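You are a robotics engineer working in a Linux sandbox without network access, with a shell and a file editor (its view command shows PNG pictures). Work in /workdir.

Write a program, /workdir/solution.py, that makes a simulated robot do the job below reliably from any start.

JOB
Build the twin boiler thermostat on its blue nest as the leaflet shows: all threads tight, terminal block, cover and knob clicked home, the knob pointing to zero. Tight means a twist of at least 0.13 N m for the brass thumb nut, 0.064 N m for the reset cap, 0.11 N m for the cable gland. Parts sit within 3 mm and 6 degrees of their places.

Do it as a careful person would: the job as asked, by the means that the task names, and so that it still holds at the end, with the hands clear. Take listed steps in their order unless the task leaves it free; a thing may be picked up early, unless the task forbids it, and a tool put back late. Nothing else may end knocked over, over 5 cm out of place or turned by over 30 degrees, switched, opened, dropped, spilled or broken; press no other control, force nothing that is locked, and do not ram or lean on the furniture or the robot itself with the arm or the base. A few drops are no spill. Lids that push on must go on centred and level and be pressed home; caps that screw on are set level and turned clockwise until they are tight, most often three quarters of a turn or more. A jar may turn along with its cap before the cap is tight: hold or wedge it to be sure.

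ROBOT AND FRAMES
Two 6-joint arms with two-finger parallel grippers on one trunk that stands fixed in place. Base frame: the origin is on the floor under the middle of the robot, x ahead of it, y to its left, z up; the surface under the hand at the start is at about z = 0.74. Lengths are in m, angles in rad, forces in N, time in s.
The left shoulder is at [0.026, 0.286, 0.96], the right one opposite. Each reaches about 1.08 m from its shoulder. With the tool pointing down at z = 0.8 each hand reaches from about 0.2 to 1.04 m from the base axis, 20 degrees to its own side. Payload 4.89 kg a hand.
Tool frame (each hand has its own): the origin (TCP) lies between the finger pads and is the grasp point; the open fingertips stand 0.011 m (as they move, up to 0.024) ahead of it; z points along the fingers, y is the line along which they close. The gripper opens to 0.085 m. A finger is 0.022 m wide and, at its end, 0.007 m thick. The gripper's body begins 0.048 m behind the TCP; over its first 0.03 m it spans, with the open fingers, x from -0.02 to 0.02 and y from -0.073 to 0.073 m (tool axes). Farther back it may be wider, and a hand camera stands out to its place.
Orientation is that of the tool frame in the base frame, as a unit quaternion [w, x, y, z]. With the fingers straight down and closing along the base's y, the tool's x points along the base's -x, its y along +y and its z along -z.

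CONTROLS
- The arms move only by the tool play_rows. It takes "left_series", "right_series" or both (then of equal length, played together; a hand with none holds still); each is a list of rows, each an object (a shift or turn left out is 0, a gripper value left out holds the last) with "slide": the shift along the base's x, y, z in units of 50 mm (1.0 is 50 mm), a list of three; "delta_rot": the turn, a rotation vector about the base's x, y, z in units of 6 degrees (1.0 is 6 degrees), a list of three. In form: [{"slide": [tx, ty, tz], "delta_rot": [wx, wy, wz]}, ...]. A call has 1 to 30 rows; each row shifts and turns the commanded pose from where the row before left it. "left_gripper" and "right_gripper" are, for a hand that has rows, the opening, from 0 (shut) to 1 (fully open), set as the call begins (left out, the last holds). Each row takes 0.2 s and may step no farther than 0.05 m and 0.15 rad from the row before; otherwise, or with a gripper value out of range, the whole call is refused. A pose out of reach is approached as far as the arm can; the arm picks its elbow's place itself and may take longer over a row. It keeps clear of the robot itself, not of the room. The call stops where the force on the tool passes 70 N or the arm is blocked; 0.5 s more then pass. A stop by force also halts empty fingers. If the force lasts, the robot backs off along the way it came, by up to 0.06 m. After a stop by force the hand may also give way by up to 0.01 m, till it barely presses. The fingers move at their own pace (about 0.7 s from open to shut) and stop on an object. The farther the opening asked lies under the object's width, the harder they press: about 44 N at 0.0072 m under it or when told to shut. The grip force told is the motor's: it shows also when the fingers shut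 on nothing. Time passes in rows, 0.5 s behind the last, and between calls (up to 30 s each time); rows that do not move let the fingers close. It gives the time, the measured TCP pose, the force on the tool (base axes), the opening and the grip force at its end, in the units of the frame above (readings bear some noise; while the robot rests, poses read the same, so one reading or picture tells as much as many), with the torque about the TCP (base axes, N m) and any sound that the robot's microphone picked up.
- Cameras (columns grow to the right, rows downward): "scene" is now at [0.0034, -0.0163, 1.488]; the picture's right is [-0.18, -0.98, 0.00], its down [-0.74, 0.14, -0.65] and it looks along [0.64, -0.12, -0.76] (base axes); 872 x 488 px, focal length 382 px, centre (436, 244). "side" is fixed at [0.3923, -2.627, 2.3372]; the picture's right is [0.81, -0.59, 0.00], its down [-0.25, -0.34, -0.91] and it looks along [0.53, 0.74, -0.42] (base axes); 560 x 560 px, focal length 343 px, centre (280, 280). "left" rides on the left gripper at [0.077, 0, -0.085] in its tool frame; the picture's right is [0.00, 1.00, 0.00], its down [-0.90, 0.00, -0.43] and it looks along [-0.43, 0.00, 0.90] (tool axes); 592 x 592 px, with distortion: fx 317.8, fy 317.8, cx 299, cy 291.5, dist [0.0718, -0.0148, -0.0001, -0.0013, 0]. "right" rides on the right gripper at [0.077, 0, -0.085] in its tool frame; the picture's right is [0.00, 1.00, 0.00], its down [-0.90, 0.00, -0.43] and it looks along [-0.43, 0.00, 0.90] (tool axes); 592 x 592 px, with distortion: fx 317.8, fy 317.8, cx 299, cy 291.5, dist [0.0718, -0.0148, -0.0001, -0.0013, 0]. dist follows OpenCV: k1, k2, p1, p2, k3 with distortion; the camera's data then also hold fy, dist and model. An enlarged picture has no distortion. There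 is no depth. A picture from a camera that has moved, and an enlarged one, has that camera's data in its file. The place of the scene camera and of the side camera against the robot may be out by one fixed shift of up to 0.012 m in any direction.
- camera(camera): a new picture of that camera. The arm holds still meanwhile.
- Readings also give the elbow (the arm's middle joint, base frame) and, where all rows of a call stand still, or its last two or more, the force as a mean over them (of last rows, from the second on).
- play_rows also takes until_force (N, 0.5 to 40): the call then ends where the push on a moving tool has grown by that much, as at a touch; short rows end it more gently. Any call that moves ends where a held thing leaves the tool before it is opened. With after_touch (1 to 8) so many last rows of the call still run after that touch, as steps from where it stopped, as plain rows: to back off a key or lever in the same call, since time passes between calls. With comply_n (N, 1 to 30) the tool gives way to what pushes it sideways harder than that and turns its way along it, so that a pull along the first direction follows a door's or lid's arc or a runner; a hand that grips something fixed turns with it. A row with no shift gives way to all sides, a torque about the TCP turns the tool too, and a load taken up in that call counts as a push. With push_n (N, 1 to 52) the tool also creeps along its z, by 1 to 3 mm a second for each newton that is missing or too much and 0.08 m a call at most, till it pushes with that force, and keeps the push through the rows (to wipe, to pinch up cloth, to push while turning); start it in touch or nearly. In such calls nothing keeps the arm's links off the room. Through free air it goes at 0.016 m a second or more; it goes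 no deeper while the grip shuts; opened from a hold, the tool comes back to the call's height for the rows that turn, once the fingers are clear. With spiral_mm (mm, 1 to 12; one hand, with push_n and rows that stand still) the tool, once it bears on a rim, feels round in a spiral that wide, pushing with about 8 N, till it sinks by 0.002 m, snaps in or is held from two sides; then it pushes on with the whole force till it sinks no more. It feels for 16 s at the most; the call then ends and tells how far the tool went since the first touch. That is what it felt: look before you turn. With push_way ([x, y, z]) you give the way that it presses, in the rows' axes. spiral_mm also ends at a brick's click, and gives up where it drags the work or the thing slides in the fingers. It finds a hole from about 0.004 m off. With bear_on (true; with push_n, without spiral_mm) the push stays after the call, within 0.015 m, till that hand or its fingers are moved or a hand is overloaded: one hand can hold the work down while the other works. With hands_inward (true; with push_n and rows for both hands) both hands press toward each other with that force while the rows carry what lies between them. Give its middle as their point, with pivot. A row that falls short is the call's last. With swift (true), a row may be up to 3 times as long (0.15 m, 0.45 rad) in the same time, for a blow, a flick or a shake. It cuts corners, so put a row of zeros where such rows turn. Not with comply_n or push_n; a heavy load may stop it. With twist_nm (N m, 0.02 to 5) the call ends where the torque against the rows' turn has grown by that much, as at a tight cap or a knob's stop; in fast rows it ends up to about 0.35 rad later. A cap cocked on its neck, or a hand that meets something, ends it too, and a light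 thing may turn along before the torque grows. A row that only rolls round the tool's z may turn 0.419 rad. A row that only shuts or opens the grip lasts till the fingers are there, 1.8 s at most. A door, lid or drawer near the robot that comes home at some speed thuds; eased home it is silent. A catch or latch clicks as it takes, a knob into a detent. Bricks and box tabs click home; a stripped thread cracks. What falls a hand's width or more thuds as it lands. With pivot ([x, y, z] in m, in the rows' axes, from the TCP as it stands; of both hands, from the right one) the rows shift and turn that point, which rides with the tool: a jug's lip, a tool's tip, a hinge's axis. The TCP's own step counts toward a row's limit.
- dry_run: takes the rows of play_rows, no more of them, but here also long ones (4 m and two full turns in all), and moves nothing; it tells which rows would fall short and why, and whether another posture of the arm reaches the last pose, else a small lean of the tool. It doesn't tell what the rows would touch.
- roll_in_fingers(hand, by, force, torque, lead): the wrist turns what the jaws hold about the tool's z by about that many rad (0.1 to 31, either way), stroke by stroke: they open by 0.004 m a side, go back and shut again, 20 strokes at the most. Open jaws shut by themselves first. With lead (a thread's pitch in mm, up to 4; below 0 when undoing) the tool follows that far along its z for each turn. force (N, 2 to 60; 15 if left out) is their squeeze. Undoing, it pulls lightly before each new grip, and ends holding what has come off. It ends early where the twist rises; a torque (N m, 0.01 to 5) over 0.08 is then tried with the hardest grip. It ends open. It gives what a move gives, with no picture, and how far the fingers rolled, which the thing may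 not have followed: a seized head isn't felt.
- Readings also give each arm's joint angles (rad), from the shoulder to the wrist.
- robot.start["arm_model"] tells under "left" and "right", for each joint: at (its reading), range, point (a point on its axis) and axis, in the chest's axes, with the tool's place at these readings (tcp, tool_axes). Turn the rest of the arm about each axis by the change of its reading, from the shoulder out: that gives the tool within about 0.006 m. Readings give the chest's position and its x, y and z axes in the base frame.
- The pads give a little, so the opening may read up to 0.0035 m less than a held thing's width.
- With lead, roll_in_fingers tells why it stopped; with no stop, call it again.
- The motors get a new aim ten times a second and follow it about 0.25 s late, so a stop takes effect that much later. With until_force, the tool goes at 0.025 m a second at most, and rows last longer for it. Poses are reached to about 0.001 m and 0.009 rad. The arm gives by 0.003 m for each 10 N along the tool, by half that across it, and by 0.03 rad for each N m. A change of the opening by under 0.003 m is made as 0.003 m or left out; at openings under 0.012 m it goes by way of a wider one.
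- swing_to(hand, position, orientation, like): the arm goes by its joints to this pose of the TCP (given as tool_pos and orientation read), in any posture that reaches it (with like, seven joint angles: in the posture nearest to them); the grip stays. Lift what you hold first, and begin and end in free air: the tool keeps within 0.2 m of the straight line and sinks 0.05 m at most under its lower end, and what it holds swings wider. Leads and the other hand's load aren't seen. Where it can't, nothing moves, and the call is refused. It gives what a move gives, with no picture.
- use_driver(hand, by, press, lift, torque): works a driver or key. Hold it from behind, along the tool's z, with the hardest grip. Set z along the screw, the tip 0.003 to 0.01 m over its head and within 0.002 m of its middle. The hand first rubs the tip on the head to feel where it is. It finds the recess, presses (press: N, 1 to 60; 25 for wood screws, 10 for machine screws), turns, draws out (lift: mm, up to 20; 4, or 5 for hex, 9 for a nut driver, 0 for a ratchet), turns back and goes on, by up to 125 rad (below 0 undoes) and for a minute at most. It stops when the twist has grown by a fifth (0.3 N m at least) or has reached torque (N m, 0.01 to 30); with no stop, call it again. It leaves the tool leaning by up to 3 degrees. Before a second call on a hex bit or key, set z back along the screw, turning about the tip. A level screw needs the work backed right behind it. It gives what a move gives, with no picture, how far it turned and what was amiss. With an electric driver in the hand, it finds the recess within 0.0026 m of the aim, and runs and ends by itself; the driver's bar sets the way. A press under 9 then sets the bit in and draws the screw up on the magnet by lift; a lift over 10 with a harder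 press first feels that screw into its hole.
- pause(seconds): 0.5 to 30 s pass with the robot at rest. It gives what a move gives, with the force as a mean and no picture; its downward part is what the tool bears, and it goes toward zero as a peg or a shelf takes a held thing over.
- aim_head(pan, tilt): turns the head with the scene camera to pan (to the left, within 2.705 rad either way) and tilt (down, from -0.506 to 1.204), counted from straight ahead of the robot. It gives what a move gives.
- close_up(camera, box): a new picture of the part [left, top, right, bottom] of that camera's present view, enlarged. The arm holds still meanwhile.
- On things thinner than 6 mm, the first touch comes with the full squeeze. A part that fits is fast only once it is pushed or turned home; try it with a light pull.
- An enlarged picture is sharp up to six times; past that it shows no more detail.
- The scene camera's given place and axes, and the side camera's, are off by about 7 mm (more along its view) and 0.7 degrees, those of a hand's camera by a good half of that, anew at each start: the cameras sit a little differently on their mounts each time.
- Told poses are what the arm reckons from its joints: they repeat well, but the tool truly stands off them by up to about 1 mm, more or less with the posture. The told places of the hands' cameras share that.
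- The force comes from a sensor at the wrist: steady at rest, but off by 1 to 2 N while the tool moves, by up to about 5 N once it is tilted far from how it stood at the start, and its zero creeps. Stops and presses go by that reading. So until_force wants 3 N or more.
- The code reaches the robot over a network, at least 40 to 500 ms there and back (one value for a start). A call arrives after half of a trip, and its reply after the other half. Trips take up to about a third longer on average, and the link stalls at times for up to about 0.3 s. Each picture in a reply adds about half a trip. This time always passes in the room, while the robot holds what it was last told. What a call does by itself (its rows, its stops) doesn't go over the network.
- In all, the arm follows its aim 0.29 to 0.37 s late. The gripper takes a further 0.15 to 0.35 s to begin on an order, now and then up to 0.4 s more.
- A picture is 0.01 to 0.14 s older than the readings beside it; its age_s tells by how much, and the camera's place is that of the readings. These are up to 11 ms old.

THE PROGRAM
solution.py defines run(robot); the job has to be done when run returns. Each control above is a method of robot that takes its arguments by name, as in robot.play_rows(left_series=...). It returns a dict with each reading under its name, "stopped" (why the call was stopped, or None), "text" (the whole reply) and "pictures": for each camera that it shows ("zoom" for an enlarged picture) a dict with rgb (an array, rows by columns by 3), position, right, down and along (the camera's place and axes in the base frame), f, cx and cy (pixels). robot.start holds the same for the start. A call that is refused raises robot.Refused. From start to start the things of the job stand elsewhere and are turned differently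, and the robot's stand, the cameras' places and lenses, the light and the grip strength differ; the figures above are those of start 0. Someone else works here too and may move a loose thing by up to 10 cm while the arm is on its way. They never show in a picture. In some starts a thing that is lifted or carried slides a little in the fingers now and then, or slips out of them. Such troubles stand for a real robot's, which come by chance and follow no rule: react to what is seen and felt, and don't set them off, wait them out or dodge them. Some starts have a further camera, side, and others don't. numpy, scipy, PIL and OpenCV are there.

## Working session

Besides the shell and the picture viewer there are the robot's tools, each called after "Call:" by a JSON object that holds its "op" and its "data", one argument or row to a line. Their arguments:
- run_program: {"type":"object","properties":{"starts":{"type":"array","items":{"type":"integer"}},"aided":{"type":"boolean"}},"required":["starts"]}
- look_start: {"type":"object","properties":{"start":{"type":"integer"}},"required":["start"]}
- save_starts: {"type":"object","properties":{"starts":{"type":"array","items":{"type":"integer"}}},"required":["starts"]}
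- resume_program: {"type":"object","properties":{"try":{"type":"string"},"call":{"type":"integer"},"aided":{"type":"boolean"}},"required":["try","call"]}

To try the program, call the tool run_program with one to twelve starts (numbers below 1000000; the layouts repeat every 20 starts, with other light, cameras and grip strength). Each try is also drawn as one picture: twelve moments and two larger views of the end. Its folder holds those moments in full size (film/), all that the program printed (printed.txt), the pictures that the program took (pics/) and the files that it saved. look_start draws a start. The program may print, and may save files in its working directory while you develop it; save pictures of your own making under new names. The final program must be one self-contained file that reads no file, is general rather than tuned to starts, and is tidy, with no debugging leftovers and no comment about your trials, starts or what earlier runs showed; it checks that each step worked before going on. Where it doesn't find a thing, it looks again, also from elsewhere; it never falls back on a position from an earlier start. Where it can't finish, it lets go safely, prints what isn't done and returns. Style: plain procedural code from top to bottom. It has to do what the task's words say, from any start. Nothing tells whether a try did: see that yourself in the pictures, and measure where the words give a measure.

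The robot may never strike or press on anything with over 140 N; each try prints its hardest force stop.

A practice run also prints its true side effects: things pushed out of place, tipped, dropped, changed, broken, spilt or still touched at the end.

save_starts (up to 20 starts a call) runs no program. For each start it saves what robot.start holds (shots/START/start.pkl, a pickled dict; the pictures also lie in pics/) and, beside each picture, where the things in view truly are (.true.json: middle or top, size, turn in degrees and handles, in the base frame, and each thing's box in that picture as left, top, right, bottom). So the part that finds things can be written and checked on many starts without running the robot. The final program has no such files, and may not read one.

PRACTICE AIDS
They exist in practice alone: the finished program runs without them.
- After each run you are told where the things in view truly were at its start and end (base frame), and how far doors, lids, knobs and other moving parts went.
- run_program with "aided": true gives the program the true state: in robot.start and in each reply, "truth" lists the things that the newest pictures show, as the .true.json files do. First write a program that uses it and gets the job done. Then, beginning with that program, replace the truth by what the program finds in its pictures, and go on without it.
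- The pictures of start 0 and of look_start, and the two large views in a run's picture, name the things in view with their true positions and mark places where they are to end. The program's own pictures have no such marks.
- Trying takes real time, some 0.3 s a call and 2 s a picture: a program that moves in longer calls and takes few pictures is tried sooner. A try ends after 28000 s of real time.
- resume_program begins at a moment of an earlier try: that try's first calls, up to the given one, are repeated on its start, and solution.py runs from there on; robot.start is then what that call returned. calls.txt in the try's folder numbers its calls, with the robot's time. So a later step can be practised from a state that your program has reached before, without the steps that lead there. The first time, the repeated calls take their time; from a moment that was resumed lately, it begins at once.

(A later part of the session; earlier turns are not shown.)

```bash
cd /workdir; cat src/50_find.py src/55_bench.py
```

```text
# ---------------------------------------------------------------- searching pictures for a model

DIRECTIONS = 8
COLOURS = ('blue', 'red', 'green', 'brass', 'copper', 'cream', 'white', 'grey', 'steel', 'dark', 'bench', 'paper')
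PALE = ('cream', 'white', 'grey', 'steel', 'dark', 'paper')
CREAM = {camera: np.array([225.0, 215.0, 187.0]) for camera in MOUNT_ERROR}


def edge_maps(view, slack):
    """For each direction of edge, how clearly (in per cent) one runs within slack pixels; shrunk by half the slack."""
    if view.whole is not None:
        lines = cv2.dilate(view.lines, np.ones((slack + 3, slack + 3)))[::slack // 2, ::slack // 2]
        return edge_maps(view.whole, slack) >> lines.astype(np.int8)
    if slack in view.cache:
        return view.cache[slack]
    tensor, size, maps = gradients(view.rgb, 0.8 if slack <= 2 else 1.5), 2 * slack - 1, []
    for a in 2 * np.pi * np.arange(DIRECTIONS) / DIRECTIONS:
        power = np.maximum(tensor @ np.float32([1.8 * np.cos(a), 1.8 * np.sin(a), -0.8]), 0)
        clear = cv2.dilate(power / (power + 15 ** 2), np.ones((size, size)))[::slack // 2, ::slack // 2]
        maps.append((100 * cv2.blur(clear, (3, 3)) - 50 * cv2.blur(clear, (15, 15))).astype(np.int8))
    return view.cache.setdefault(slack, np.array(maps)) if slack > 2 else np.array(maps)


def taken_maps(view):
    """For each of COLOURS, the pixels in which a known thing accounts for it; at half size."""
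    return np.unpackbits(view.taken, axis=0, count=len(COLOURS)).view(np.int8)


def ramp(x, zero, one):
    return np.clip((x - zero) / (one - zero), 0, 1)


def colour_maps(view):
    """For each of COLOURS, how much (in per cent) each pixel looks like it; at half size."""
    if view.whole is not None:
        return colour_maps(view.whole) >> taken_maps(view)
    if 'colours' not in view.cache:
        cream = CREAM[view.camera]
        soft = np.log(cv2.blur(view.rgb, (3, 3))[::2, ::2] / cream.astype(np.float32) + 0.037)
        a, b, light = soft[..., 0] - soft[..., 1], soft[..., 2] - soft[..., 1], soft.mean(axis=2)
        blue = ramp(b - a, 0.35, 0.6)
        neutral = ramp(b, -0.02, 0.05) * ramp(a, 0.15, 0.05) * (1 - blue)
        maps = {'blue': blue,
                'red': ramp(a, 0.3, 0.55) * ramp(b + 0.45 * a, -0.08, 0.06),
                'green': ramp(a + b, -0.6, -0.9) * ramp(a, -0.3, -0.5),
                'brass': ramp(b, -0.22, -0.4) * ramp(a, -0.2, -0.05) * ramp(a + 0.35 * b, 0.12, 0.02),
                'copper': ramp(a, 0.12, 0.28) * ramp(b + 0.45 * a, 0, -0.1) * ramp(a + 0.35 * b, 0, 0.1),
                'cream': ramp(light, -0.8, -0.45) * ramp(np.abs(a) + np.abs(b), 0.24, 0.14),
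                'white': ramp(light, -0.7, -0.35) * ramp(np.abs(a) + np.abs(b - 0.06), 0.24, 0.14),
                'grey': neutral * ramp(light, -1.7, -1.2),
                'steel': neutral,
                'dark': ramp(light, -1.0, -1.4) * ramp(b, -0.1, -0.02) * (1 - blue),
                'bench': ramp(a + b, -0.04, -0.14) * ramp(light, -0.3, -0.6),
                'paper': ramp(a + b, -0.14, -0.04) * ramp(light, -1.3, -0.8)}
        view.cache['colours'] = np.array([100 * maps[colour] for colour in COLOURS], np.int8)
    return view.cache['colours']


def spread_directions(count):
    height, around = 1 - (2 * np.arange(count) + 1) / count, np.pi * (3 - np.sqrt(5)) * np.arange(count)
    return np.column_stack([np.sqrt(1 - height ** 2) * np.cos(around), np.sqrt(1 - height ** 2) * np.sin(around), height])


SIGHTS = spread_directions(200)


def template(model, sight):
    """What shows from one of the standard directions: edge samples with tangents, then surface samples with colours."""
    if sight not in model.templates:
        eye = model.middle + SIGHTS[sight] * (0.3 + model.radius)
        edges = facing_edges(model, eye)
        edges = edges[~hidden(model, model.points[edges], eye)]
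        lengths = np.cumsum(model.weights[edges] * np.linalg.norm(np.cross(model.tangents[edges], SIGHTS[sight]), axis=1))
        edges = edges[np.searchsorted(lengths, (np.arange(120) + 0.5) / 120 * lengths[-1])]
        skin = np.flatnonzero(model.normals @ SIGHTS[sight] > 0.25)
        skin = skin[::len(skin) // 300 + 1]
        skin = skin[~hidden(model, model.skin[skin], eye)]
        skin = skin[np.linspace(0, len(skin) - 1, 60).astype(int)]
        paints = np.argmax(model.colours[skin, None] == COLOURS, axis=1)
        model.templates[sight] = np.block([[model.points[edges].T, model.skin[skin].T],
                                           [model.tangents[edges].T, np.tile(paints, (3, 1))]]).astype(np.float32)
    return model.templates[sight]


def summed(maps, layers, u, v, offsets):
    """Means over each row of samples with the samples moved by each offset, and the share of them that lies in the maps."""
    rows, columns = maps.shape[1:]
    valid = (u > 1) & (u < columns - 2) & (v > 1) & (v < rows - 2)
    places = np.where(valid, (layers * rows + (v + 0.5).astype(int)) * columns + (u + 0.5).astype(int), -maps.size)
    maps.flat[0] = 0
    sums = [maps.take(places + offset, mode='clip').sum(axis=1, dtype=np.int32) for offset in np.round(offsets).astype(int) @ [1, columns]]
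    return np.column_stack(sums) / (100 * u.shape[1]), valid.mean(axis=1, keepdims=True)


def scan(model, poses, view, shrink, maps, offsets, stride):
    """How well the model's edges, and its colours, agree with a picture's maps, for each pose under each offset."""
    local, n = (inverse(eye_pose(view)) @ poses).astype(np.float32), 120 // stride
    rots = local[:, :3, :3]
    middles = rots @ model.middle + local[:, :3, 3]
    sights, which = np.unique(np.argmin((middles[:, None] @ rots)[:, 0] @ SIGHTS.T, axis=1), return_inverse=True)
    samples = np.array([template(model, sight)[:, ::stride] for sight in sights])[which]
    points, tangents = rots @ samples[:, :3] + local[:, :3, 3:], rots @ samples[:, 3:, :n]
    x, y = points[:, 0] / points[:, 2], points[:, 1] / points[:, 2]
    across = np.arctan2(x[:, :n] * tangents[:, 2] - tangents[:, 0], tangents[:, 1] - y[:, :n] * tangents[:, 2])
    u, v = x * float(view.f) + float(view.centre[0]), y * float(view.f) + float(view.centre[1])
    bins = np.round(across / np.pi * DIRECTIONS).astype(int) % DIRECTIONS
    return (summed(maps[0], bins, u[:, :n] / shrink, v[:, :n] / shrink, offsets / shrink),
            summed(maps[1], samples[:, 3, n:].astype(int), u[:, n:] / 2, v[:, n:] / 2, offsets / 2))


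def square_of_shifts(radius, step, heights=(0.0,)):
    steps = np.arange(-round(radius / step), round(radius / step) + 1) * step
    return np.array([(x, y, z) for x in steps for y in steps for z in heights])


def ranked(model, poses, views, slack, shifts=np.zeros((1, 3)), stride=1):
    """Each pose under its best shift, those that agree best with the pictures first."""
    poses = np.asarray(poses)
    sums, counts = np.zeros((2, len(poses), len(shifts)), np.float32), np.zeros((2, len(poses), 1), np.float32)
    for view in views:
        middles = apply(inverse(eye_pose(view)), poses[:, :3, :3] @ model.middle + poses[:, :3, 3])
        near = np.flatnonzero(inside(view, pixels(view, middles), -0.5 * model.radius * view.f / 0.4) & (middles[:, 2] > 0.05))
        if not len(near):
            continue
        middle = middles[near].mean(axis=0)
        offsets = pixels(view, middle + shifts @ eye_pose(view)[:3, :3]) - pixels(view, middle)
        shrink = 2 ** int(np.clip(np.round(np.log2(slack * view.f / middle[2])), 1, 5) - 1)
        maps = edge_maps(view, 2 * shrink), colour_maps(view)
        for some in np.array_split(near, len(near) // 1000 + 1):
            for i, (means, shares) in enumerate(scan(model, poses[some], view, shrink, maps, offsets, stride)):
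                sums[i, some] += means
                counts[i, some] += shares
    scores = sums[0] / (counts[0] + 0.3) + 0.6 * sums[1] / (counts[1] + 0.3)
    best = np.argsort(-scores.max(axis=1))[:25000]
    poses = poses[best].astype(float)
    poses[:, :3, 3] += shifts[scores[best].argmax(axis=1)]
    return poses


def best_shift(model, poses, views, radius, step):
    return ranked(model, poses, views, 0.7 * step, square_of_shifts(radius, step))[0]


def share_in_view(view, model, pose):
    local = apply(inverse(eye_pose(view)) @ pose, model.cloud[::len(model.cloud) // 40 + 1])
    return np.mean(inside(view, pixels(view, local)))


def sampled_skin(view, model, pose, others):
    """Pixel places and colours of some of the model's surface samples that this picture shows."""
    local = inverse(eye_pose(view)) @ pose
    skin = np.flatnonzero(dot(model.normals, unit(inverse(local)[:3, 3] - model.skin)) > 0.3)
    skin = skin[::len(skin) // 400 + 1]
    skin = skin[unblocked(view, model, pose, model.skin[skin], others)]
    return pixels(view, apply(local, model.skin[skin])), model.colours[skin]


def colour_score(kind, pose, views, others):
    """How far the pictures show a part's colours where they should be; small patches count for more than their size.
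    A part without a telling colour, which mirrors its surroundings, gets a middling score."""
    if kind.mark[0] is None:
        return 0.5
    sums, counts = np.zeros(len(COLOURS)), np.zeros(len(COLOURS))
    for view in views:
        uv, colours = sampled_skin(view, kind.model, pose, others)
        layers, (columns, rows) = np.argmax(colours[:, None] == COLOURS, axis=1), np.round(uv / 2).astype(int).T
        np.add.at(sums, layers, colour_maps(view)[layers, rows, columns] / 100)
        np.add.at(counts, layers, 1)
    return np.sum(sums / np.sqrt(counts + 1e-9)) / (np.sqrt(counts).sum() + 1)


def unexplained(view, known):
    """The picture with the colours and edges that the known things account for toned down."""
    taken, lines = np.zeros(colour_maps(view).shape, np.uint8), np.zeros(view.rgb.shape[:2], np.uint8)
    for model, pose in known + view.blockers:
        local = inverse(eye_pose(view)) @ pose
        middle = apply(local, model.middle)
        if model is BACK_PANEL or not inside(view, pixels(view, middle), -2 * view.f * model.radius / max(middle[2], 0.05)):
            continue
        for corners, paint in zip(model.slabs, model.paints):
            hull = cv2.convexHull(np.round(pixels(view, apply(local, corners)) / 2).astype(np.int32))
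            cv2.fillConvexPoly(taken[COLOURS.index(paint)], hull, 1)
        uv = pixels(view, apply(local, model.points[facing_edges(model, inverse(local)[:3, 3])]))
        columns, rows = np.round(uv[inside(view, uv)]).astype(int).T
        lines[rows, columns] = 1
    pale, grow = [COLOURS.index(colour) for colour in PALE], 2 * int(view.f / 900 + 1) + 1
    taken[pale] = taken[pale].max(axis=0)
    taken = np.array([cv2.dilate(mask, np.ones((grow, grow))) for mask in taken])
    return SimpleNamespace(**{**vars(view), 'whole': view, 'lines': lines, 'taken': np.packbits(taken, axis=0)})


def colour_spots(views, colour, size, heights, low, high):
    """Places over a part of the bench where the pictures agree on this colour."""
    pitch, layer = max(3 * MM, size / 4), COLOURS.index(colour)
    columns, rows = ((high - low) / pitch).astype(int) + 1
    votes = np.zeros((len(heights), rows, columns, 2), np.float32)
    for view in views:
        taken = taken_maps(view)
        shown = cv2.dilate(colour_maps(view.whole)[layer] * (1 - taken[layer]) / np.float32(100), np.ones((3, 3)))
        layers = np.dstack([shown, np.maximum(1 - 0.8 * taken.max(axis=0), shown)]).astype(np.float32)
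        lens = np.array([[view.f, 0, view.centre[0]], [0, view.f, view.centre[1]], [0, 0, 2]])
        for vote, height in zip(votes, heights):
            plane = (inverse(eye_pose(view)) @ cell.nest @ frame(pos=(*low, height)))[:3, [0, 1, 3]] * [pitch, pitch, 1]
            vote += cv2.warpPerspective(layers, lens @ plane, (columns, rows), flags=cv2.INTER_LINEAR | cv2.WARP_INVERSE_MAP)
    agreed = votes[..., 0] / (votes[..., 1] + 0.1 + 0.05 * min(len(views), 10))
    agreed = np.array([cv2.GaussianBlur(level, (0, 0), size / pitch / 3) for level in agreed])
    levels, j, i = np.nonzero(agreed > max(0.2, 0.4 * agreed.max()))
    places, strength = np.column_stack([low[0] + i * pitch, low[1] + j * pitch, heights[levels]]), agreed[levels, j, i]
    spots = []
    while len(places) and len(spots) < np.clip(0.25 / size, 6, 24):
        spots.append(places[strength.argmax()])
        distance = np.linalg.norm(places - spots[-1], axis=1)
        keep = distance > max(6 * MM, size * 0.6)
        places, strength = places[keep], (strength * np.where(distance < 20 * MM + size, 0.88, 1))[keep]
    return apply(cell.nest, np.reshape(spots, (-1, 3)))


def orientations(kind, anyhow):
    """Ways in which a part of this kind is likely to lie; with anyhow, all ways."""
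    model, tilts = kind.model, np.radians(np.arange(0, 181, 3))
    gap = np.clip(model.radius / 7, 3.5 * MM, 12 * MM) * (1.5 if anyhow else 1)
    ups = np.column_stack([np.sin(tilts), 0 * tilts, np.cos(tilts)]) if kind.round else spread_directions(2000)
    leans = np.arccos(np.clip((ups @ kind.rests.T).max(axis=1), -1, 1))
    ups = np.concatenate([kind.rests, ups[np.argsort(leans)][:np.sum(anyhow | (leans < kind.lean))]])
    rots, chosen = np.array([aligning(up, UP) for up in ups]), []
    while len(rots):
        chosen.append(rots[0])
        moves = (rots - rots[0]) @ (model.corners - model.middle)[::len(model.corners) // 60 + 1].T
        rots = rots[np.linalg.norm(moves, axis=1).max(axis=1) > gap]
    spins = np.array([turn(UP * yaw) for yaw in np.linspace(0, 2 * np.pi, round(2 * np.pi * model.radius / gap), endpoint=False)])
    return np.concatenate([spins[:1 if kind.round and abs(rot[2, 2]) > 0.999 else None] @ rot for rot in chosen])


def apart(kind, a, b):
    """The farthest that a corner of the part's box lies from itself between two poses, turns that change nothing aside."""
    corners = np.array([kind.model.low, kind.model.high, kind.model.middle + [0, 0, kind.model.radius / 2]])
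    corners, turns = (corners * [0, 0, 1], kind.turns[:1]) if kind.round else (corners, kind.turns)
    return min(np.linalg.norm(apply(a @ turned, corners) - apply(b, corners), axis=1).max() for turned in turns)


def overlap(model, pose, things):
    """How deep the model reaches into the bench or any of these things."""
    points = apply(pose, model.cloud[::len(model.cloud) // 300 + 1])
    depths = [-clearance(other, apply(inverse(place), points), MM).min() for other, place in things]
    return max([cell.table - points[:, 2].min(), *depths])


def candidates(kind, views, low, high, known, anyhow):
    """Poses in which a part of this kind may lie on a part of the bench, the likeliest first."""
    model, (colour, size, marks) = kind.model, kind.mark
    rots = orientations(kind, anyhow)
    rots, marks = np.repeat(rots, len(marks), axis=0), np.tile(marks, (len(rots), 1))
    drops = dot(rots[:, 2], marks) - np.min(rots[:, 2] @ model.corners.T, axis=1)
    skyline = skylines(known, model.radius)[0] - cell.table if anyhow else np.zeros(GRID_SIZE)
    rises, step = np.minimum(skyline, 0.16) + 0.016, np.clip(size / 5, 2.5 * MM, 5 * MM)
    x, y = np.meshgrid(np.arange(low[0], high[0], 9 * MM), np.arange(low[1], high[1], 9 * MM))
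    region = apply(cell.nest, np.column_stack([x.ravel(), y.ravel(), 0 * x.ravel()]))
    if colour:
        heights = np.arange(max(drops.min() - size / 4, 2 * MM), drops.max() + rises[grid_index(region)].max(), max(4 * MM, size / 2))
        spots = colour_spots(views, colour, size, heights, low, high)
        shifts = square_of_shifts(max(size / 3, step), step, (-step, 0, step))
    else:
        spots = region + (drops[0] + rises[grid_index(region)][:, None] - 0.016) * UP
        spots = np.unique(np.concatenate([spots, region + drops[0] * UP]), axis=0)
        rots, drops, shifts = rots[:1], drops[:1], square_of_shifts(3 * MM, 3 * MM, (0, 3 * MM))
    for other, place in known:
        spots = spots[clearance(other, apply(inverse(place), spots), MM) > -MM]
    air = spots[:, None, 2] - cell.table - drops
    i, j = np.nonzero((air > -6 * MM - size / 2) & (air < rises[grid_index(spots)][:, None]))
    poses = np.tile(np.eye(4, dtype=np.float32), (len(i), 1, 1))
    poses[:, :3, :3] = rots.astype(np.float32)[j]
    poses[:, :3, 3] = spots[i] - dot(rots, marks[:, None])[j] - np.minimum(air[i, j, None], 0) * UP
    if len(poses) * len(shifts) > 25000:
        poses = ranked(model, poses, views, 2.2 * step, stride=3)[:25000 // len(shifts)]
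    return ranked(model, poses, views, step, shifts) if len(poses) else []


def views_of(model, pose, views, count=7):
    """The pictures that show most of a thing."""
    shares = np.array([share_in_view(view, model, pose) for view in views])
    return [views[i] for i in np.argsort(-shares, kind='stable')[:count] if shares[i] > 0.25]


def judged(kind, pose, views, known, reach):
    """The pose fitted to the pictures, and how well they bear it out; zero if they don't."""
    near = views_of(kind.model, pose, views)
    pose, edges = fit_pose(kind.model, pose, near, reach, [0.005] * 3 + [0.15] * 3, known)
    colours = colour_score(kind, pose, near, known)
    likely = edges > 0.15 and colours > 0.2 and overlap(kind.model, pose, known) < 4 * MM
    return SimpleNamespace(pose=pose, edges=edges, colours=colours, score=(edges + 0.5 * colours) * likely)


def flipped(kind, pose, flip):
    """The pose with the part turned about its own middle."""
    return pose @ frame(turn(flip), kind.model.middle - turn(flip) @ kind.model.middle)


def polished(kind, fit, views, known):
    """The best of a fit, of its close neighbours and of the same turned end for end."""
    model, step, fits = kind.model, np.clip(kind.model.radius / 15, MM, 3 * MM), [fit]
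    wobbles = [np.zeros(3), *(sign * 2.5 * step / model.radius * axis for axis in np.eye(3) for sign in (-1, 1))]
    for flip in kind.flips:
        poses = [flipped(kind, flipped(kind, fit.pose, flip), wobble) for wobble in wobbles]
        shifts = square_of_shifts(3 * step, step, step * np.arange(-2, 3))
        fits.append(judged(kind, ranked(model, poses, views_of(model, fit.pose, views), step, shifts)[0], views, known, 2 * step))
    return max(fits, key=lambda other: other.score)


def search(kind, views, low, high, known, anyhow=False):
    """The fit of a part of this kind that lies on a part of the bench and isn't among the known things, or None."""
    tried, fits = [], []
    for pose in candidates(kind, [unexplained(view, known) for view in views], low, high, known, anyhow)[:1000]:
        if all(apart(kind, pose, other) > 0.6 * kind.model.radius for other in tried):
            tried.append(pose)
            fits.append(judged(kind, pose, views, known, np.clip(kind.model.radius / 6, 3 * MM, 8 * MM)))
            if len(fits) >= (4 if any(fit.score and fit.edges > 0.4 for fit in fits) else 10):
                break
    best = max(fits, key=lambda fit: fit.score, default=None)
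    if best and best.score:
        best = polished(kind, best, views, known)
        return best if best.edges > 0.33 else None
    return None


# ---------------------------------------------------------------- the bench and the cameras' true places


def find_nest(view):
    """The nest's pose from one picture, or None."""
    x, y = np.meshgrid(np.arange(0.2, 1.2, 0.004), np.arange(-0.9, 0.9, 0.004))
    places = np.stack([x, y, np.full_like(x, cell.table + 0.02)], axis=-1)
    uv = pixels(view, apply(inverse(eye_pose(view)), places))
    blue = lookup(colour_maps(view)[COLOURS.index('blue')] / np.float32(100), np.clip(uv / 2, -1, 1000)) * inside(view, uv)
    density = cv2.GaussianBlur(blue, (0, 0), 8) - cv2.GaussianBlur(blue, (0, 0), 24)
    for _ in range(3):
        seed = places.reshape(-1, 3)[density.argmax()] - 0.02 * UP
        density[np.linalg.norm(places - seed, axis=-1) < 0.15] = -1
        poses = [frame(turn(UP * yaw), seed) for yaw in np.radians(np.arange(-170, -10, 4))]
        pose = best_shift(NEST, poses, [view], 0.05, 0.005)
        pose, score = fit_pose(NEST, pose, [view], 8 * MM, [0.01, 0.01, 0.0001, 0.001, 0.001, 0.05])
        if score > 0.35:
            return pose
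    return None


def set_nest(pose):
    cell.nest = pose
    cell.fixtures = {name: (model, pose @ place) for name, (model, place) in FIXTURES.items()}
    cell.walls = [(LEAFLET_ROOM, pose), (BACK_PANEL, pose)]


def calibrate(hand, views):
    """Find where the hand's camera sits on its mount, from its pictures of the fixtures.
    Gives the nest's pose and how well the pictures bear it out."""
    spread = np.array([0.006] * 3 + [0.008] * 3 + [0.02, 0.02, 0.0005, 0.0005, 0.0005, 0.03])

    def locate(x, match):
        return inverse(match.view.told @ twist(x[:6])) @ cell.nest @ twist(x[6:]) @ match.place

    def matched(view, model, place, pose, reach):
        match = match_edges(view, model, pose, reach)
        if match:
            match.place = place
        return match

    matches, x = [], np.zeros(12)
    for view in views:
        if share_in_view(view, NEST, cell.nest) > 0.6:
            pose = best_shift(NEST, [cell.nest], [view], 0.03, 0.003)
            pose, score = fit_pose(NEST, pose, [view], 5 * MM, [0.01] * 3 + [0.02] * 3)
            if score > 0.3:
                matches.append(matched(view, NEST, at(), pose, 0.7 * MM))
    if not matches:
        return cell.nest, 0.0
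    for width in (20, 8, 3, 1.5):
        x = solve(matches, locate, x, spread, width * MM)
    for reach in (4, 2, 1, 0.7):
        MOUNT_ERROR[hand], nest = twist(x[:6]), cell.nest @ twist(x[6:])
        matches = [matched(view, model, place, nest @ place, reach * MM) for view in views for model, place in FIXTURES.values()
                   if share_in_view(view, model, nest @ place) > 0.3]
        matches = [match for match in matches if match]
        x = solve(matches, locate, x, spread, reach * MM / 2.2)
    MOUNT_ERROR[hand] = twist(x[:6])
    return cell.nest @ twist(x[6:]), edge_score(matches, lambda match: locate(x, match)) if matches else 0.0


def balance(hand, views):
    """Note how the holders' cream looks to this camera."""
    samples = []
    for view in views:
        for model, pose in cell.fixtures.values():
            uv, colours = sampled_skin(view, model, pose, [])
            columns, rows = np.round(uv[colours == 'cream']).astype(int).T
            samples.append(view.rgb[rows, columns].astype(float))
        view.cache.pop('colours', None)
    samples = np.concatenate(samples)
    clear = samples[(samples.max(axis=1) < 250) & (samples.min(axis=1) > 90)]
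    if len(clear) > 50:
        CREAM[hand] = np.median(clear / clear[:, 1:2], axis=0) * np.median(samples[:, 1])


def find_leaflet(views):
    """The pose of the leaflet's stand."""
    pose = cell.nest @ at(0, 245)
    for x, y, yaw in ((20, 8, 2.5), (4, 2, 0.5)):
        poses = [pose @ at(i * x, j * y, 0, np.radians(k * yaw)) for i in range(-10, 11) for j in range(-8, 9) for k in range(-8, 9)]
        pose = ranked(LEAFLET_FOOT, poses, views, y * MM, stride=2)[0]
    return ranked(LEAFLET, [pose @ at(x) for x in range(-48, 49, 3)], views, 5 * MM)[0]
```

```bash
cd /workdir; cat src/60_plan.py src/65_look.py
```

```text
# ---------------------------------------------------------------- choosing grasps and places to put things down

FIELD_LOW, FIELD_STEP, FIELD_SIZE = np.array([-76.0, 0.0, -170.0]), np.array([1.0, 0.5, 1.0]), np.array([194, 184, 208])
ROOMY = 10.0


def padded_boxes(gap, closed):
    """The gripper's boxes, with a safety margin around all but the fingers."""
    boxes = gripper_boxes(gap, closed)
    boxes[2:] += [-2, 2, -2, 2, -2, 2]
    return boxes


@lru_cache(maxsize=3)
def gripper_field(gap, closed):
    """Distances, in tenths of a millimetre, from all that the gripper sweeps as it comes in along its z and closes."""
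    grid = [low + step * np.arange(size) for low, step, size in zip(FIELD_LOW, FIELD_STEP, FIELD_SIZE)]
    field = np.full(FIELD_SIZE, 10 * ROOMY, np.int8)
    for x0, x1, y0, y1, _, z1 in padded_boxes(gap, closed):
        x, y, z = (np.clip(10 * np.maximum(low - values, values - high), -50, 10 * ROOMY).astype(np.int8)
                   for values, low, high in zip(grid, (x0, y0, -1000), (x1, y1, z1)))
        np.minimum(field, np.maximum(np.maximum(x[:, None, None], y[:, None]), z), out=field)
    return field


def room_for_gripper(tools, gap, closed, points):
    """For each tool pose, how far (mm) the gripper stays from these points on its way in."""
    field, room = gripper_field(gap, closed), np.full(len(tools), ROOMY)
    if not len(points):
        return room
    scale, points = (1 / (MM * FIELD_STEP)), np.column_stack([points, np.ones(len(points))]).T.astype(np.float32)
    for first in range(0, len(tools), 20):
        local = (np.linalg.inv(tools[first:first + 20])[:, :3] * scale[:, None]).astype(np.float32) @ points
        np.abs(local[:, 1], out=local[:, 1])
        x, y, z = (np.clip(local[:, i] + np.float32(0.5 - FIELD_LOW[i] / FIELD_STEP[i]), 0, FIELD_SIZE[i] - 1).astype(np.int32)
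                   for i in range(3))
        room[first:first + 20] = field.take((x * FIELD_SIZE[1] + y) * FIELD_SIZE[2] + z).min(axis=1) / 10
    return room


def room_over_table(tools, gap, closed):
    """For each tool pose, how far (mm) the gripper stays above the bench."""
    boxes, up = padded_boxes(gap, closed), tools[:, 2, None, :3]
    lowest = np.minimum(up[..., 0] * boxes[:, 0], up[..., 0] * boxes[:, 1]) - np.abs(up[..., 1]) * boxes[:, 3] + up[..., 2] * boxes[:, 5]
    return (tools[:, 2, 3] - cell.table) / MM + lowest.min(axis=1)


def points_near(things, place, reach):
    """Surface points of these things within reach of a place, thinned out with the distance."""
    points = np.concatenate([np.zeros((0, 3))] + [apply(pose, model.cloud) for model, pose in things])
    distance = np.linalg.norm(points - place, axis=1)
    points, size = points[distance < reach], np.where(distance < 0.06, 1.5 * MM, 5 * MM)[distance < reach]
    points, size = points[np.argsort(-points[:, 2])], size[np.argsort(-points[:, 2])]
    cells = (points / size[:, None] + 2000).astype(np.int64) @ [1, 2 ** 14, 2 ** 28]
    return points[np.unique(cells, return_index=True)[1]]


def pinch_grasps(kind, spot):
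    """Tool poses that take a part by one of its pinches, in the part's frame: (pose, cost, lean away from the part's z)."""
    found = []
    for tilt, roll, aim in product(np.radians([-7, 7, *range(-180, 180, 15)]), (0,) if kind.round else (0, np.pi), spot.aims):
        rot = turn([0, tilt, 0]) @ DOWN @ turn([0, 0, roll])
        middle = np.array([aim, 0, spot.patch[:, 2].mean()])
        local = (spot.patch - middle) @ rot
        square = abs(np.sin(2 * tilt)) < 0.01
        depths = (3.5, 4.5, 5.5, 6.5, 8, 10, 13, 17, 22, 28) if square else (3.7, 4.5, 6.5, 9, 13, 18, 26)
        for side in (0,) if square or spot.width > 50 else (0, -6, 6):
            under = local[np.abs(local[:, 0] - side) < 10.1]
            for depth in (12, 20) if spot.width > 50 else depths:
                tip = under[:, 2].min() + depth
                pressed = under[under[:, 2] < tip - 0.4]
                if tip < under[:, 2].max() + 8:
                    pose = spot.place @ frame(rot, (middle + rot @ [side, 0, tip - fingertip(spot.width)]) * MM)
                    lever = np.linalg.norm(apply(spot.place, (middle + rot @ pressed.mean(axis=0)) * MM)[:2]) / MM
                    hold = 8 / min(depth, 20) + 5 / np.clip(np.linalg.norm(np.ptp(pressed, axis=0)), 1, 20)
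                    lean = np.pi if spot.makeshift else angle(pose[:3, 2], -UP)
                    found.append((pose, hold + lever / 25 + abs(side) / 15 + 4 * spot.makeshift, lean))
    return found


def grasps_of(kind):
    """All grasps of a kind of part in which the gripper touches it with the pads alone."""
    if kind.grasps is None:
        rows = []
        for spot in kind.pinches:
            grasps = pinch_grasps(kind, spot)
            room = room_for_gripper(np.array([g[0] for g in grasps]), spot.width + 6, spot.width + 3, kind.model.cloud)
            rows += [(*grasp, spot.width) for grasp, free in zip(grasps, room) if free >= 0.9]
        kind.grasps = SimpleNamespace(**dict(zip(('poses', 'costs', 'leans', 'widths'), map(np.array, zip(*rows)))))
    return kind.grasps


def levelled(kind, pose):
    """The same pose, with a round part rolled so that its y lies level, or along the nest's if it stands upright."""
    if not kind.round:
        return pose
    axis = pose[:3, 2]
    y = unit(np.cross(UP, axis)) if abs(axis[2]) < 0.99 else unit(np.cross(axis, cell.nest[:3, 0]))
    return frame(np.column_stack([np.cross(y, axis), y, axis]), pose[:3, 3])


def stop_at(pose, base=None, seat=False, drop=0.0, slack=0.0):
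    """A place for a part. base: the fixture that it is to go into or onto there. drop: how far it may still sink when let go.
    slack: for the place where it lies now, how deep it may seem to reach into its neighbours on the way out."""
    return SimpleNamespace(pose=pose, base=base, seat=seat, drop=drop, slack=slack, costs=None)


def base_things(name):
    """A fixture and the parts that are built onto it."""
    built = [(part.kind.model, part.pose) for part in cell.parts if part.seated and name == 'nest']
    return [cell.fixtures[name], *built] if name else []


def on_nest(part, height=0.0):
    """Whether a loose part lies on the nest or close up to it, reaching higher than height."""
    points = apply(inverse(cell.nest) @ part.pose, part.kind.model.cloud)
    return np.any((np.abs(points[:, 0]) < 0.112) & (np.abs(points[:, 1]) < 0.046) & (points[:, 2] > height))


def tools_at(kind, grasps, stop):
    """The tool's poses at a stop, for each grasp and each turn of the part."""
    return (levelled(kind, stop.pose) @ kind.turns)[None] @ grasps.poses[:, None]


def rate_stop(kind, grasps, stop, things, maps):
    """Note at a stop, for each hand, grasp and turn of the part, what it costs to be there."""
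    poses = tools_at(kind, grasps, stop)
    stop.costs = np.full((2, *poses.shape[:2]), np.inf, np.float32)
    points = points_near(things, apply(stop.pose, kind.model.middle), 0.19 + kind.model.radius)
    most_lean = np.pi if not stop.seat else 0.01 if kind.name in THREADS or kind.name in CLICKS else 0.27
    lift = frame(np.zeros((3, 3)), max(0.09, (kind.model.high[2] + 0.05) * bool(stop.base)) * UP) - frame(np.zeros((3, 3)))
    for width in np.unique(grasps.widths):
        wanted = (grasps.widths == width) & (grasps.leans <= most_lean)
        i, j = np.nonzero(wanted[:, None] & (poses[..., 2, 2] < -0.45))
        room = room_over_table(poses[i, j], width + 6, width + 3)
        i, j, room = i[room > 1], j[room > 1], room[room > 1]
        tools, costs = poses[i, j], []
        for hand in SIDE:
            joints, able, balls = posture(hand, tools)
            able &= posture(hand, tools + lift)[1] & posture(hand, tools @ at(z=-85))[1]
            able &= np.all(balls[..., 2] > maps[1][grid_index(balls)] + ARM_RADIUS + 0.01, axis=1)
            strain = 0.06 * joints[:, 5] ** 2 + 0.3 / np.maximum(joints[:, 2], 0.1) + 2 * np.maximum(joints[:, 2] - 2.3, 0)
            costs.append(np.where(able, strain + 3 * (1 + tools[:, 2, 2]) + 0.1 * (hand != cell.working), np.inf))
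        tried = np.isfinite(costs).any(axis=0)
        room[tried] = np.minimum(room[tried], room_for_gripper(tools[tried], width + 6, width + 3, points))
        stop.costs[:, i, j] = np.array(costs) + np.where(room >= 1, 1.5 / np.clip(room, 1, 7), np.inf)
    stop.costs += 8 * stop.seat * grasps.leans[:, None] + 0.5 * (not stop.base)


def part_passes(model, pose, way, things, margin):
    """Whether a part can go from this pose along way, for 0.12 m, without coming nearer to these things than margin."""
    points = points_near(things, apply(pose, model.middle) + 0.06 * way, model.radius + 0.07)
    moved = np.concatenate([points - way * k for k in np.arange(0.003, 0.12, 0.006)])
    return not len(points) or clearance(model, apply(inverse(pose), moved), margin + MM).min() > margin


def way_out(kind, stop, tool_pose, width, others):
    """A direction in which the gripper can take the part away from a stop (or, turned about, bring it there), or None."""
    back, points = -tool_pose[:3, 2], points_near(others, tool_pose[:3, 3], 0.25)
    flat = unit(back * [1, 1, 0])
    around = [thing for thing in others if not any(thing[1] is pose for _, pose in base_things(stop.base))]
    for way in [UP] + ([back, unit(flat + 0.3 * UP)] if stop.slack and back[2] < 0.98 else []):
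        swept = np.array([shifted(tool_pose, way * k) for k in np.arange(0.004, 0.12, 0.006)])
        if room_for_gripper(swept, width + 6, width + 3, points).min() > 0.5 \
                and part_passes(kind.model, stop.pose, way, around, -stop.slack if stop.slack else 1.5 * MM):
            return way
    return None


def free_spots(things, count=7):
    """Places on the bench that lie far from everything, in the order of their room."""
    x, y = np.meshgrid(np.arange(-0.46, 0.461, 0.01), np.arange(-0.13, 0.221, 0.01))
    places = apply(cell.nest, np.column_stack([x.ravel(), y.ravel(), 0 * x.ravel()]))
    heights = skylines(things, 0)[0]
    room = cv2.distanceTransform(np.uint8(heights < cell.table + MM), cv2.DIST_L2, 5)[grid_index(places)] * GRID
    room, spots = np.minimum(room, y.ravel() - BENCH_FRONT) - 0.05 * np.abs(x.ravel()), []
    for _ in range(count):
        spots.append(places[room.argmax()])
        room[np.linalg.norm(places - spots[-1], axis=1) < 0.13] = -1
    return spots


def resting_stops(kind, things):
    """The kind's empty holders, and poses on free spots of the bench."""
    stops = [stop_at(shifted(cell.fixtures[name][1] @ place, 2.5 * MM * UP), name, drop=2.5 * MM) for name, place in kind.holders]
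    stops = [stop for stop in stops if overlap(kind.model, stop.pose, [t for t in things if t is not cell.fixtures[stop.base]]) < 0.5 * MM]
    for spot, up in product(free_spots(things), kind.stands):
        for yaw in [0] if kind.round and up[2] == 1 else np.arange(0, 2 * np.pi, np.pi / 4):
            rot = cell.nest[:3, :3] @ turn(UP * yaw) @ aligning(unit(up), UP)
            pose = frame(rot, spot - (rot @ kind.model.middle) * [1, 1, 0] - (kind.model.corners @ rot[2]).min() * UP)
            points = points_near(things, spot, kind.model.radius + 0.03)
            if not len(points) or clearance(kind.model, apply(inverse(pose), points), 0.012).min() > 0.01:
                stops.append(stop_at(pose))
    return stops


def cheapest_chain(kind, stops, goals):
    """The cheapest chain of moves from the first stop to one of the goals: [(from, to, hand, grasp)], and its cost."""
    best = np.array([stop.costs.min(axis=2) for stop in stops], np.float32).reshape(len(stops), -1)
    costs = np.tile(grasps_of(kind).costs, 2).astype(np.float32) + 4
    totals, chains, open_ones = np.where(np.arange(len(stops)) == 0, 0, np.inf), {0: []}, np.ones(len(stops), bool)
    while np.isfinite(totals[open_ones]).any():
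        here = np.where(open_ones, totals, np.inf).argmin()
        if any(stops[here] is goal for goal in goals):
            return chains[here], totals[here]
        open_ones[here] = False
        moves = best + (best[here] + costs)
        for there in np.flatnonzero(totals[here] + moves.min(axis=1) < totals):
            totals[there] = totals[here] + moves[there].min()
            chains[there] = chains[here] + [(stops[here], stops[there], *divmod(moves[there].argmin(), len(costs) // 2))]
    return None, np.inf


def checked_move(kind, chain, things):
    """The first move of a chain if every move's ways in and out are free; what is not free is struck off."""
    moves, grasps = [], grasps_of(kind)
    for source, target, hand, grasp in chain:
        ends = []
        for stop in (source, target):
            tools = tools_at(kind, grasps, stop)
            pose = tools[grasp, stop.costs[hand, grasp].argmin()]
            way = way_out(kind, stop, pose, grasps.widths[grasp], things)
            if way is None:
                alike = (tools[..., :3, 2] @ pose[:3, 2] > 0.995) & (tools[..., :3, 0] @ pose[:3, 0] > 0.96)
                stop.costs[:, alike] = np.inf
                return None
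            ends.append((pose, way))
        (take, way), (leave, _) = ends
        moves.append(SimpleNamespace(hand=list(SIDE)[hand], width=grasps.widths[grasp], take=take, way=way, leave=leave,
                                     wanted=leave @ inverse(take) @ source.pose, target=target))
    return moves[0]


def plan_move(part, goals, things):
    """The next move that takes a part toward one of the goals, by way of other stops where need be; or None."""
    kind, grasps, maps = part.kind, grasps_of(part.kind), skylines(things, 0.005)
    stops = [stop_at(part.pose, 'nest' if on_nest(part, ON_NEST[2, 3]) else part.base, slack=1.2 * MM * (1 + part.stuck)), *goals]
    rate_stop(kind, grasps, stops[0], things, maps)
    for hand, pose in part.shunned:
        alike = np.abs(np.einsum('gtij,ij->gtj', tools_at(kind, grasps, stops[0])[..., :3, :3], pose[:3, :3])).min(axis=2) > 0.93
        stops[0].costs += 4 * alike * np.where(np.array(list(SIDE)) == hand, 1, 0.5)[:, None, None]
    if not np.isfinite(stops[0].costs).any():
        return None
    for direct in (True, False):
        stops += [] if direct else resting_stops(kind, things)
        for stop in stops:
            if stop.costs is None:
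                rate_stop(kind, grasps, stop, things, maps)
        for _ in range(60):
            chain, cost = cheapest_chain(kind, stops, goals)
            if chain is None or direct and cost > 16:
                break
            move = checked_move(kind, chain, things)
            if move:
                return move
    return None


def plan_for_held(part, things):
    """A move that puts the held part down, as it now sits between the fingers, in a holder or on the bench; or None."""
    grasps = SimpleNamespace(poses=inverse(part.in_hand)[None], widths=np.array([part.width]), leans=np.zeros(1))
    stops, maps, hand = resting_stops(part.kind, things), skylines(things, 0.005), list(SIDE).index(part.hand)
    for stop in stops:
        rate_stop(part.kind, grasps, stop, things, maps)
    stop = min(stops, key=lambda other: other.costs[hand].min(), default=None)
    if stop is None or np.isinf(stop.costs[hand].min()):
        return None
    return SimpleNamespace(wanted=tools_at(part.kind, grasps, stop)[0, stop.costs[hand, 0].argmin()] @ part.in_hand, target=stop)


# ---------------------------------------------------------------- keeping track of the parts

OUTLOOKS = {0: [(x, 20) for x in (-400, -150, 100, 350)], 90: [(x, -40) for x in (330, 0, -350)],
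            180: [(x, 20) for x in (-400, -150, 100, 350)]}
UPSIDE_DOWN = np.array([np.pi, 0, 0])


def new_part(kind):
    """near: where it was last, while its pose is unknown. shunned: grasps that failed. touched: when it was last handled."""
    return SimpleNamespace(kind=kind, pose=None, base=None, seated=False, near=None, tumbled=False, shunned=[],
                           misses=0, stuck=0, slides=0, jams=0, presses=0, touched=0.0)


def loose_parts():
    return [part for part in cell.parts if part.pose is not None and not part.seated]


def lose(part):
    """Give up on where a part was thought to be."""
    part.near, part.pose, part.base = apply(part.pose, part.kind.model.middle), None, None
    part.misses += 1


def refit(kind, pose, views, reach, spread, others=()):
    """As fit_pose, but a round part keeps its roll."""
    new, score = fit_pose(kind.model, pose, views, reach, spread, others)
    return (frame(aligning(pose[:3, 2], new[:3, 2]) @ pose[:3, :3], new[:3, 3]) if kind.round else new), score


def settled(kind, pose):
    """The pose set exactly on one of the part's flat sides if it stands that way on the bench, and whether it does."""
    up = max(np.eye(3), key=lambda axis: abs(axis @ pose[2, :3]))
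    up = pose[:3, :3] @ up * np.sign(up @ pose[2, :3])
    on_bench = apply(pose, kind.model.corners)[:, 2].min() < cell.table + 1.8 * MM
    if not on_bench or angle(up, UP) > min(0.1, 1.2 * MM / kind.model.radius) or kind.round and abs(pose[2, 2]) < 0.9:
        return pose, False
    pivot = frame(pos=apply(pose, kind.model.middle))
    pose = pivot @ frame(aligning(up, UP)) @ inverse(pivot) @ pose
    return shifted(pose, (cell.table - apply(pose, kind.model.corners)[:, 2].min()) * UP), True


def relocate(part, views, reach, least, flips=()):
    """Fit a part, where it was last seen or flipped there, to new pictures. Tells whether they bear it out."""
    kind, others, fits = part.kind, obstacles(part), []
    for flip in (np.zeros(3), *flips):
        pose, flat = settled(kind, flipped(kind, part.pose, flip))
        height, tilt = 0.0001 if flat or part.base else 0.001, 0.002 if flat else 0.04
        pose, score = refit(kind, pose, views, reach, [0.003, 0.003, height, tilt, tilt, 0.08], others)
        fits.append((score - 0.06 * flip.any(), pose))
    score, pose = max(fits, key=lambda fit: fit[0])
    there = score > least and colour_score(kind, pose, views, others) > 0.15
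    if there:
        part.pose = pose
    return there


def outlook(hand, target, distance, heading, slant=32):
    """A viewpoint onto target, with the heading against the nest's x; angles in degrees."""
    heading = np.arctan2(cell.nest[1, 0], cell.nest[0, 0]) + np.radians(heading)
    return good_viewpoint(hand, target, distance, heading, np.radians(slant))


def nearest_hands(place):
    return sorted(SIDE, key=lambda hand: np.linalg.norm(place - arm_base(hand)) - 0.15 * (hand == cell.working))


def bench_pictures():
    """Pictures of the whole bench from three directions, new ones each time, and closer ones of the nest."""
    views, swing, cell.looks = [], (0, 35, -35, 18, -18)[cell.looks % 5], cell.looks + 1
    for hand, (heading, places) in product(SIDE, OUTLOOKS.items()):
        for x, y in places:
            poses = {other: outlook(other, (cell.nest @ at(x + swing, y))[:3, 3], 0.385, heading + swing) for other in SIDE}
            able = [other for other in list(SIDE)[::1 if x < 0 else -1] if poses[other] is not None]
            if able[:1] == [hand] and travel(hand, poses[hand], FULL_GAP):
                views += [hand_picture(hand, column, 206, 158) for column in (158, 434)]
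        for model, place in (cell.fixtures['nest'], cell.fixtures['rack']):
            pose = outlook(hand, apply(place, model.middle), 0.27, heading + swing, 35)
            if pose is not None and travel(hand, pose, FULL_GAP):
                views.append(picture_of(hand, apply(place, model.corners), 0.015))
                break
    return views


def pictures_around(place, radius):
    """Pictures of a part of the bench from three or four directions, new ones each time."""
    views, headings, cell.looks = [], [37 * cell.looks + turned for turned in (0, 90, 180, 270)], cell.looks + 1
    for hand in nearest_hands(place):
        poses = {heading: outlook(hand, place, 0.19 + 0.9 * radius, heading) for heading in headings if len(views) < 3}
        poses = [(posture(hand, pose[None])[0][0, 5], heading, pose) for heading, pose in poses.items() if pose is not None]
        for _, heading, pose in sorted(poses, key=lambda entry: entry[0]):
            if travel(hand, pose, FULL_GAP):
                views.append(picture_of(hand, [place], 1.1 * radius))
                headings.remove(heading)
    return views


def take_stock(views, low, high, wanted=None):
    """Check the loose parts that these pictures show well, and search a part of the bench for the missing ones."""
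    for part in loose_parts():
        model, others = part.kind.model, obstacles(part)
        near = [view for view in views_of(model, part.pose, views)
                if len(sampled_skin(view, model, part.pose, others)[0]) > 0.2 * min(len(model.skin), 1000)]
        if len(near) > 1 and not relocate(part, near, 3 * MM, 0.33):
            lose(part)
    for part in 2 * cell.parts:
        if part.pose is None and part is not wanted:
            fit = search(part.kind, views, low, high, obstacles())
            part.pose = fit and fit.pose


def look_for(part):
    """Look again for a part, however it lies: around where it was last, then over the whole bench."""
    fits = []
    for radius in (0.13, 0.24, None) if part.near is not None and part.misses < 4 else (None,):
        if radius:
            place = part.near * [1, 1, 0] + (cell.table + 0.02) * UP
            views, middle = pictures_around(place, radius), apply(inverse(cell.nest), place)[:2]
            low, high = np.maximum(middle - radius, WHOLE_BENCH[0]), np.minimum(middle + radius, WHOLE_BENCH[1])
        else:
            views, (low, high) = bench_pictures(), WHOLE_BENCH
        take_stock(views, low, high, part)
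        for anyhow in (False, True):
            if not anyhow or part.tumbled or not any(fit.edges > 0.6 for fit in fits):
                fit = search(part.kind, views, low, high, obstacles(), anyhow)
                fits += [SimpleNamespace(pose=fit.pose, edges=fit.edges, score=fit.score - 0.05 * anyhow)] if fit else []
        if any(fit.edges > 0.5 for fit in fits):
            break
    part.pose, part.near = max(fits, key=lambda fit: fit.score).pose if fits else None, None


def sight_nest():
    """Find the nest roughly with the head's camera, then with a hand's. Gives the head's picture, or None."""
    for pan in (None, 0, 0.5, -0.5):
        if pan is not None:
            travel('left', park_pose('left'))
            order('aim_head', pan=pan, tilt=0.85)
            order('camera', camera='scene')
        scene = make_view(cell.reading['pictures']['scene'], 'scene')
        nest = find_nest(scene)
        if nest is None:
            continue
        set_nest(nest)
        for hand, heading in product(nearest_hands(nest[:3, 3]), (90, 45, 135)):
            pose = outlook(hand, nest[:3, 3], 0.45, heading)
            seen = find_nest(hand_picture(hand, 296, 200, 200)) if pose is not None and travel(hand, pose, FULL_GAP) else None
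            if seen is not None and angle(seen[:3, 0], nest[:3, 0]) < 0.3:
                set_nest(seen)
                return scene
    return None


def survey_bench():
    """Find the nest, calibrate the hands' cameras on it, and find the leaflet and the parts. Tells whether that worked."""
    scene, views = sight_nest(), []
    if scene is None:
        return False
    for _ in range(3):
        views += bench_pictures()
        nests, scores = zip(*[calibrate(hand, [view for view in views if view.camera == hand]) for hand in SIDE])
        if min(scores) > 0.35:
            break
    else:
        return False
    mean = (nests[0] + nests[1]) / 2
    set_nest(frame(turn(UP * np.arctan2(mean[1, 0], mean[0, 0])), (*mean[:2, 3], cell.table)))
    for hand, seen in zip(SIDE, nests):
        cell.offset[hand] = cell.nest[:3, 3] - seen[:3, 3]
        cell.drift[hand] = cell.drift[hand] + cell.offset[hand]
        own = [view for view in views if view.camera == hand]
        for view in own:
            view.told = shifted(view.told, cell.offset[hand])
            view.blockers = [(model, shifted(pose, cell.offset[hand])) for model, pose in view.blockers]
        balance(hand, own)
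    cell.walls = [(LEAFLET, find_leaflet([*views, scene])), (BACK_PANEL, cell.nest)]
    cell.parts = [new_part(kind) for kind in KINDS.values() for name, _ in STEPS if name == kind.name]
    take_stock(views, *WHOLE_BENCH)
    return True
```

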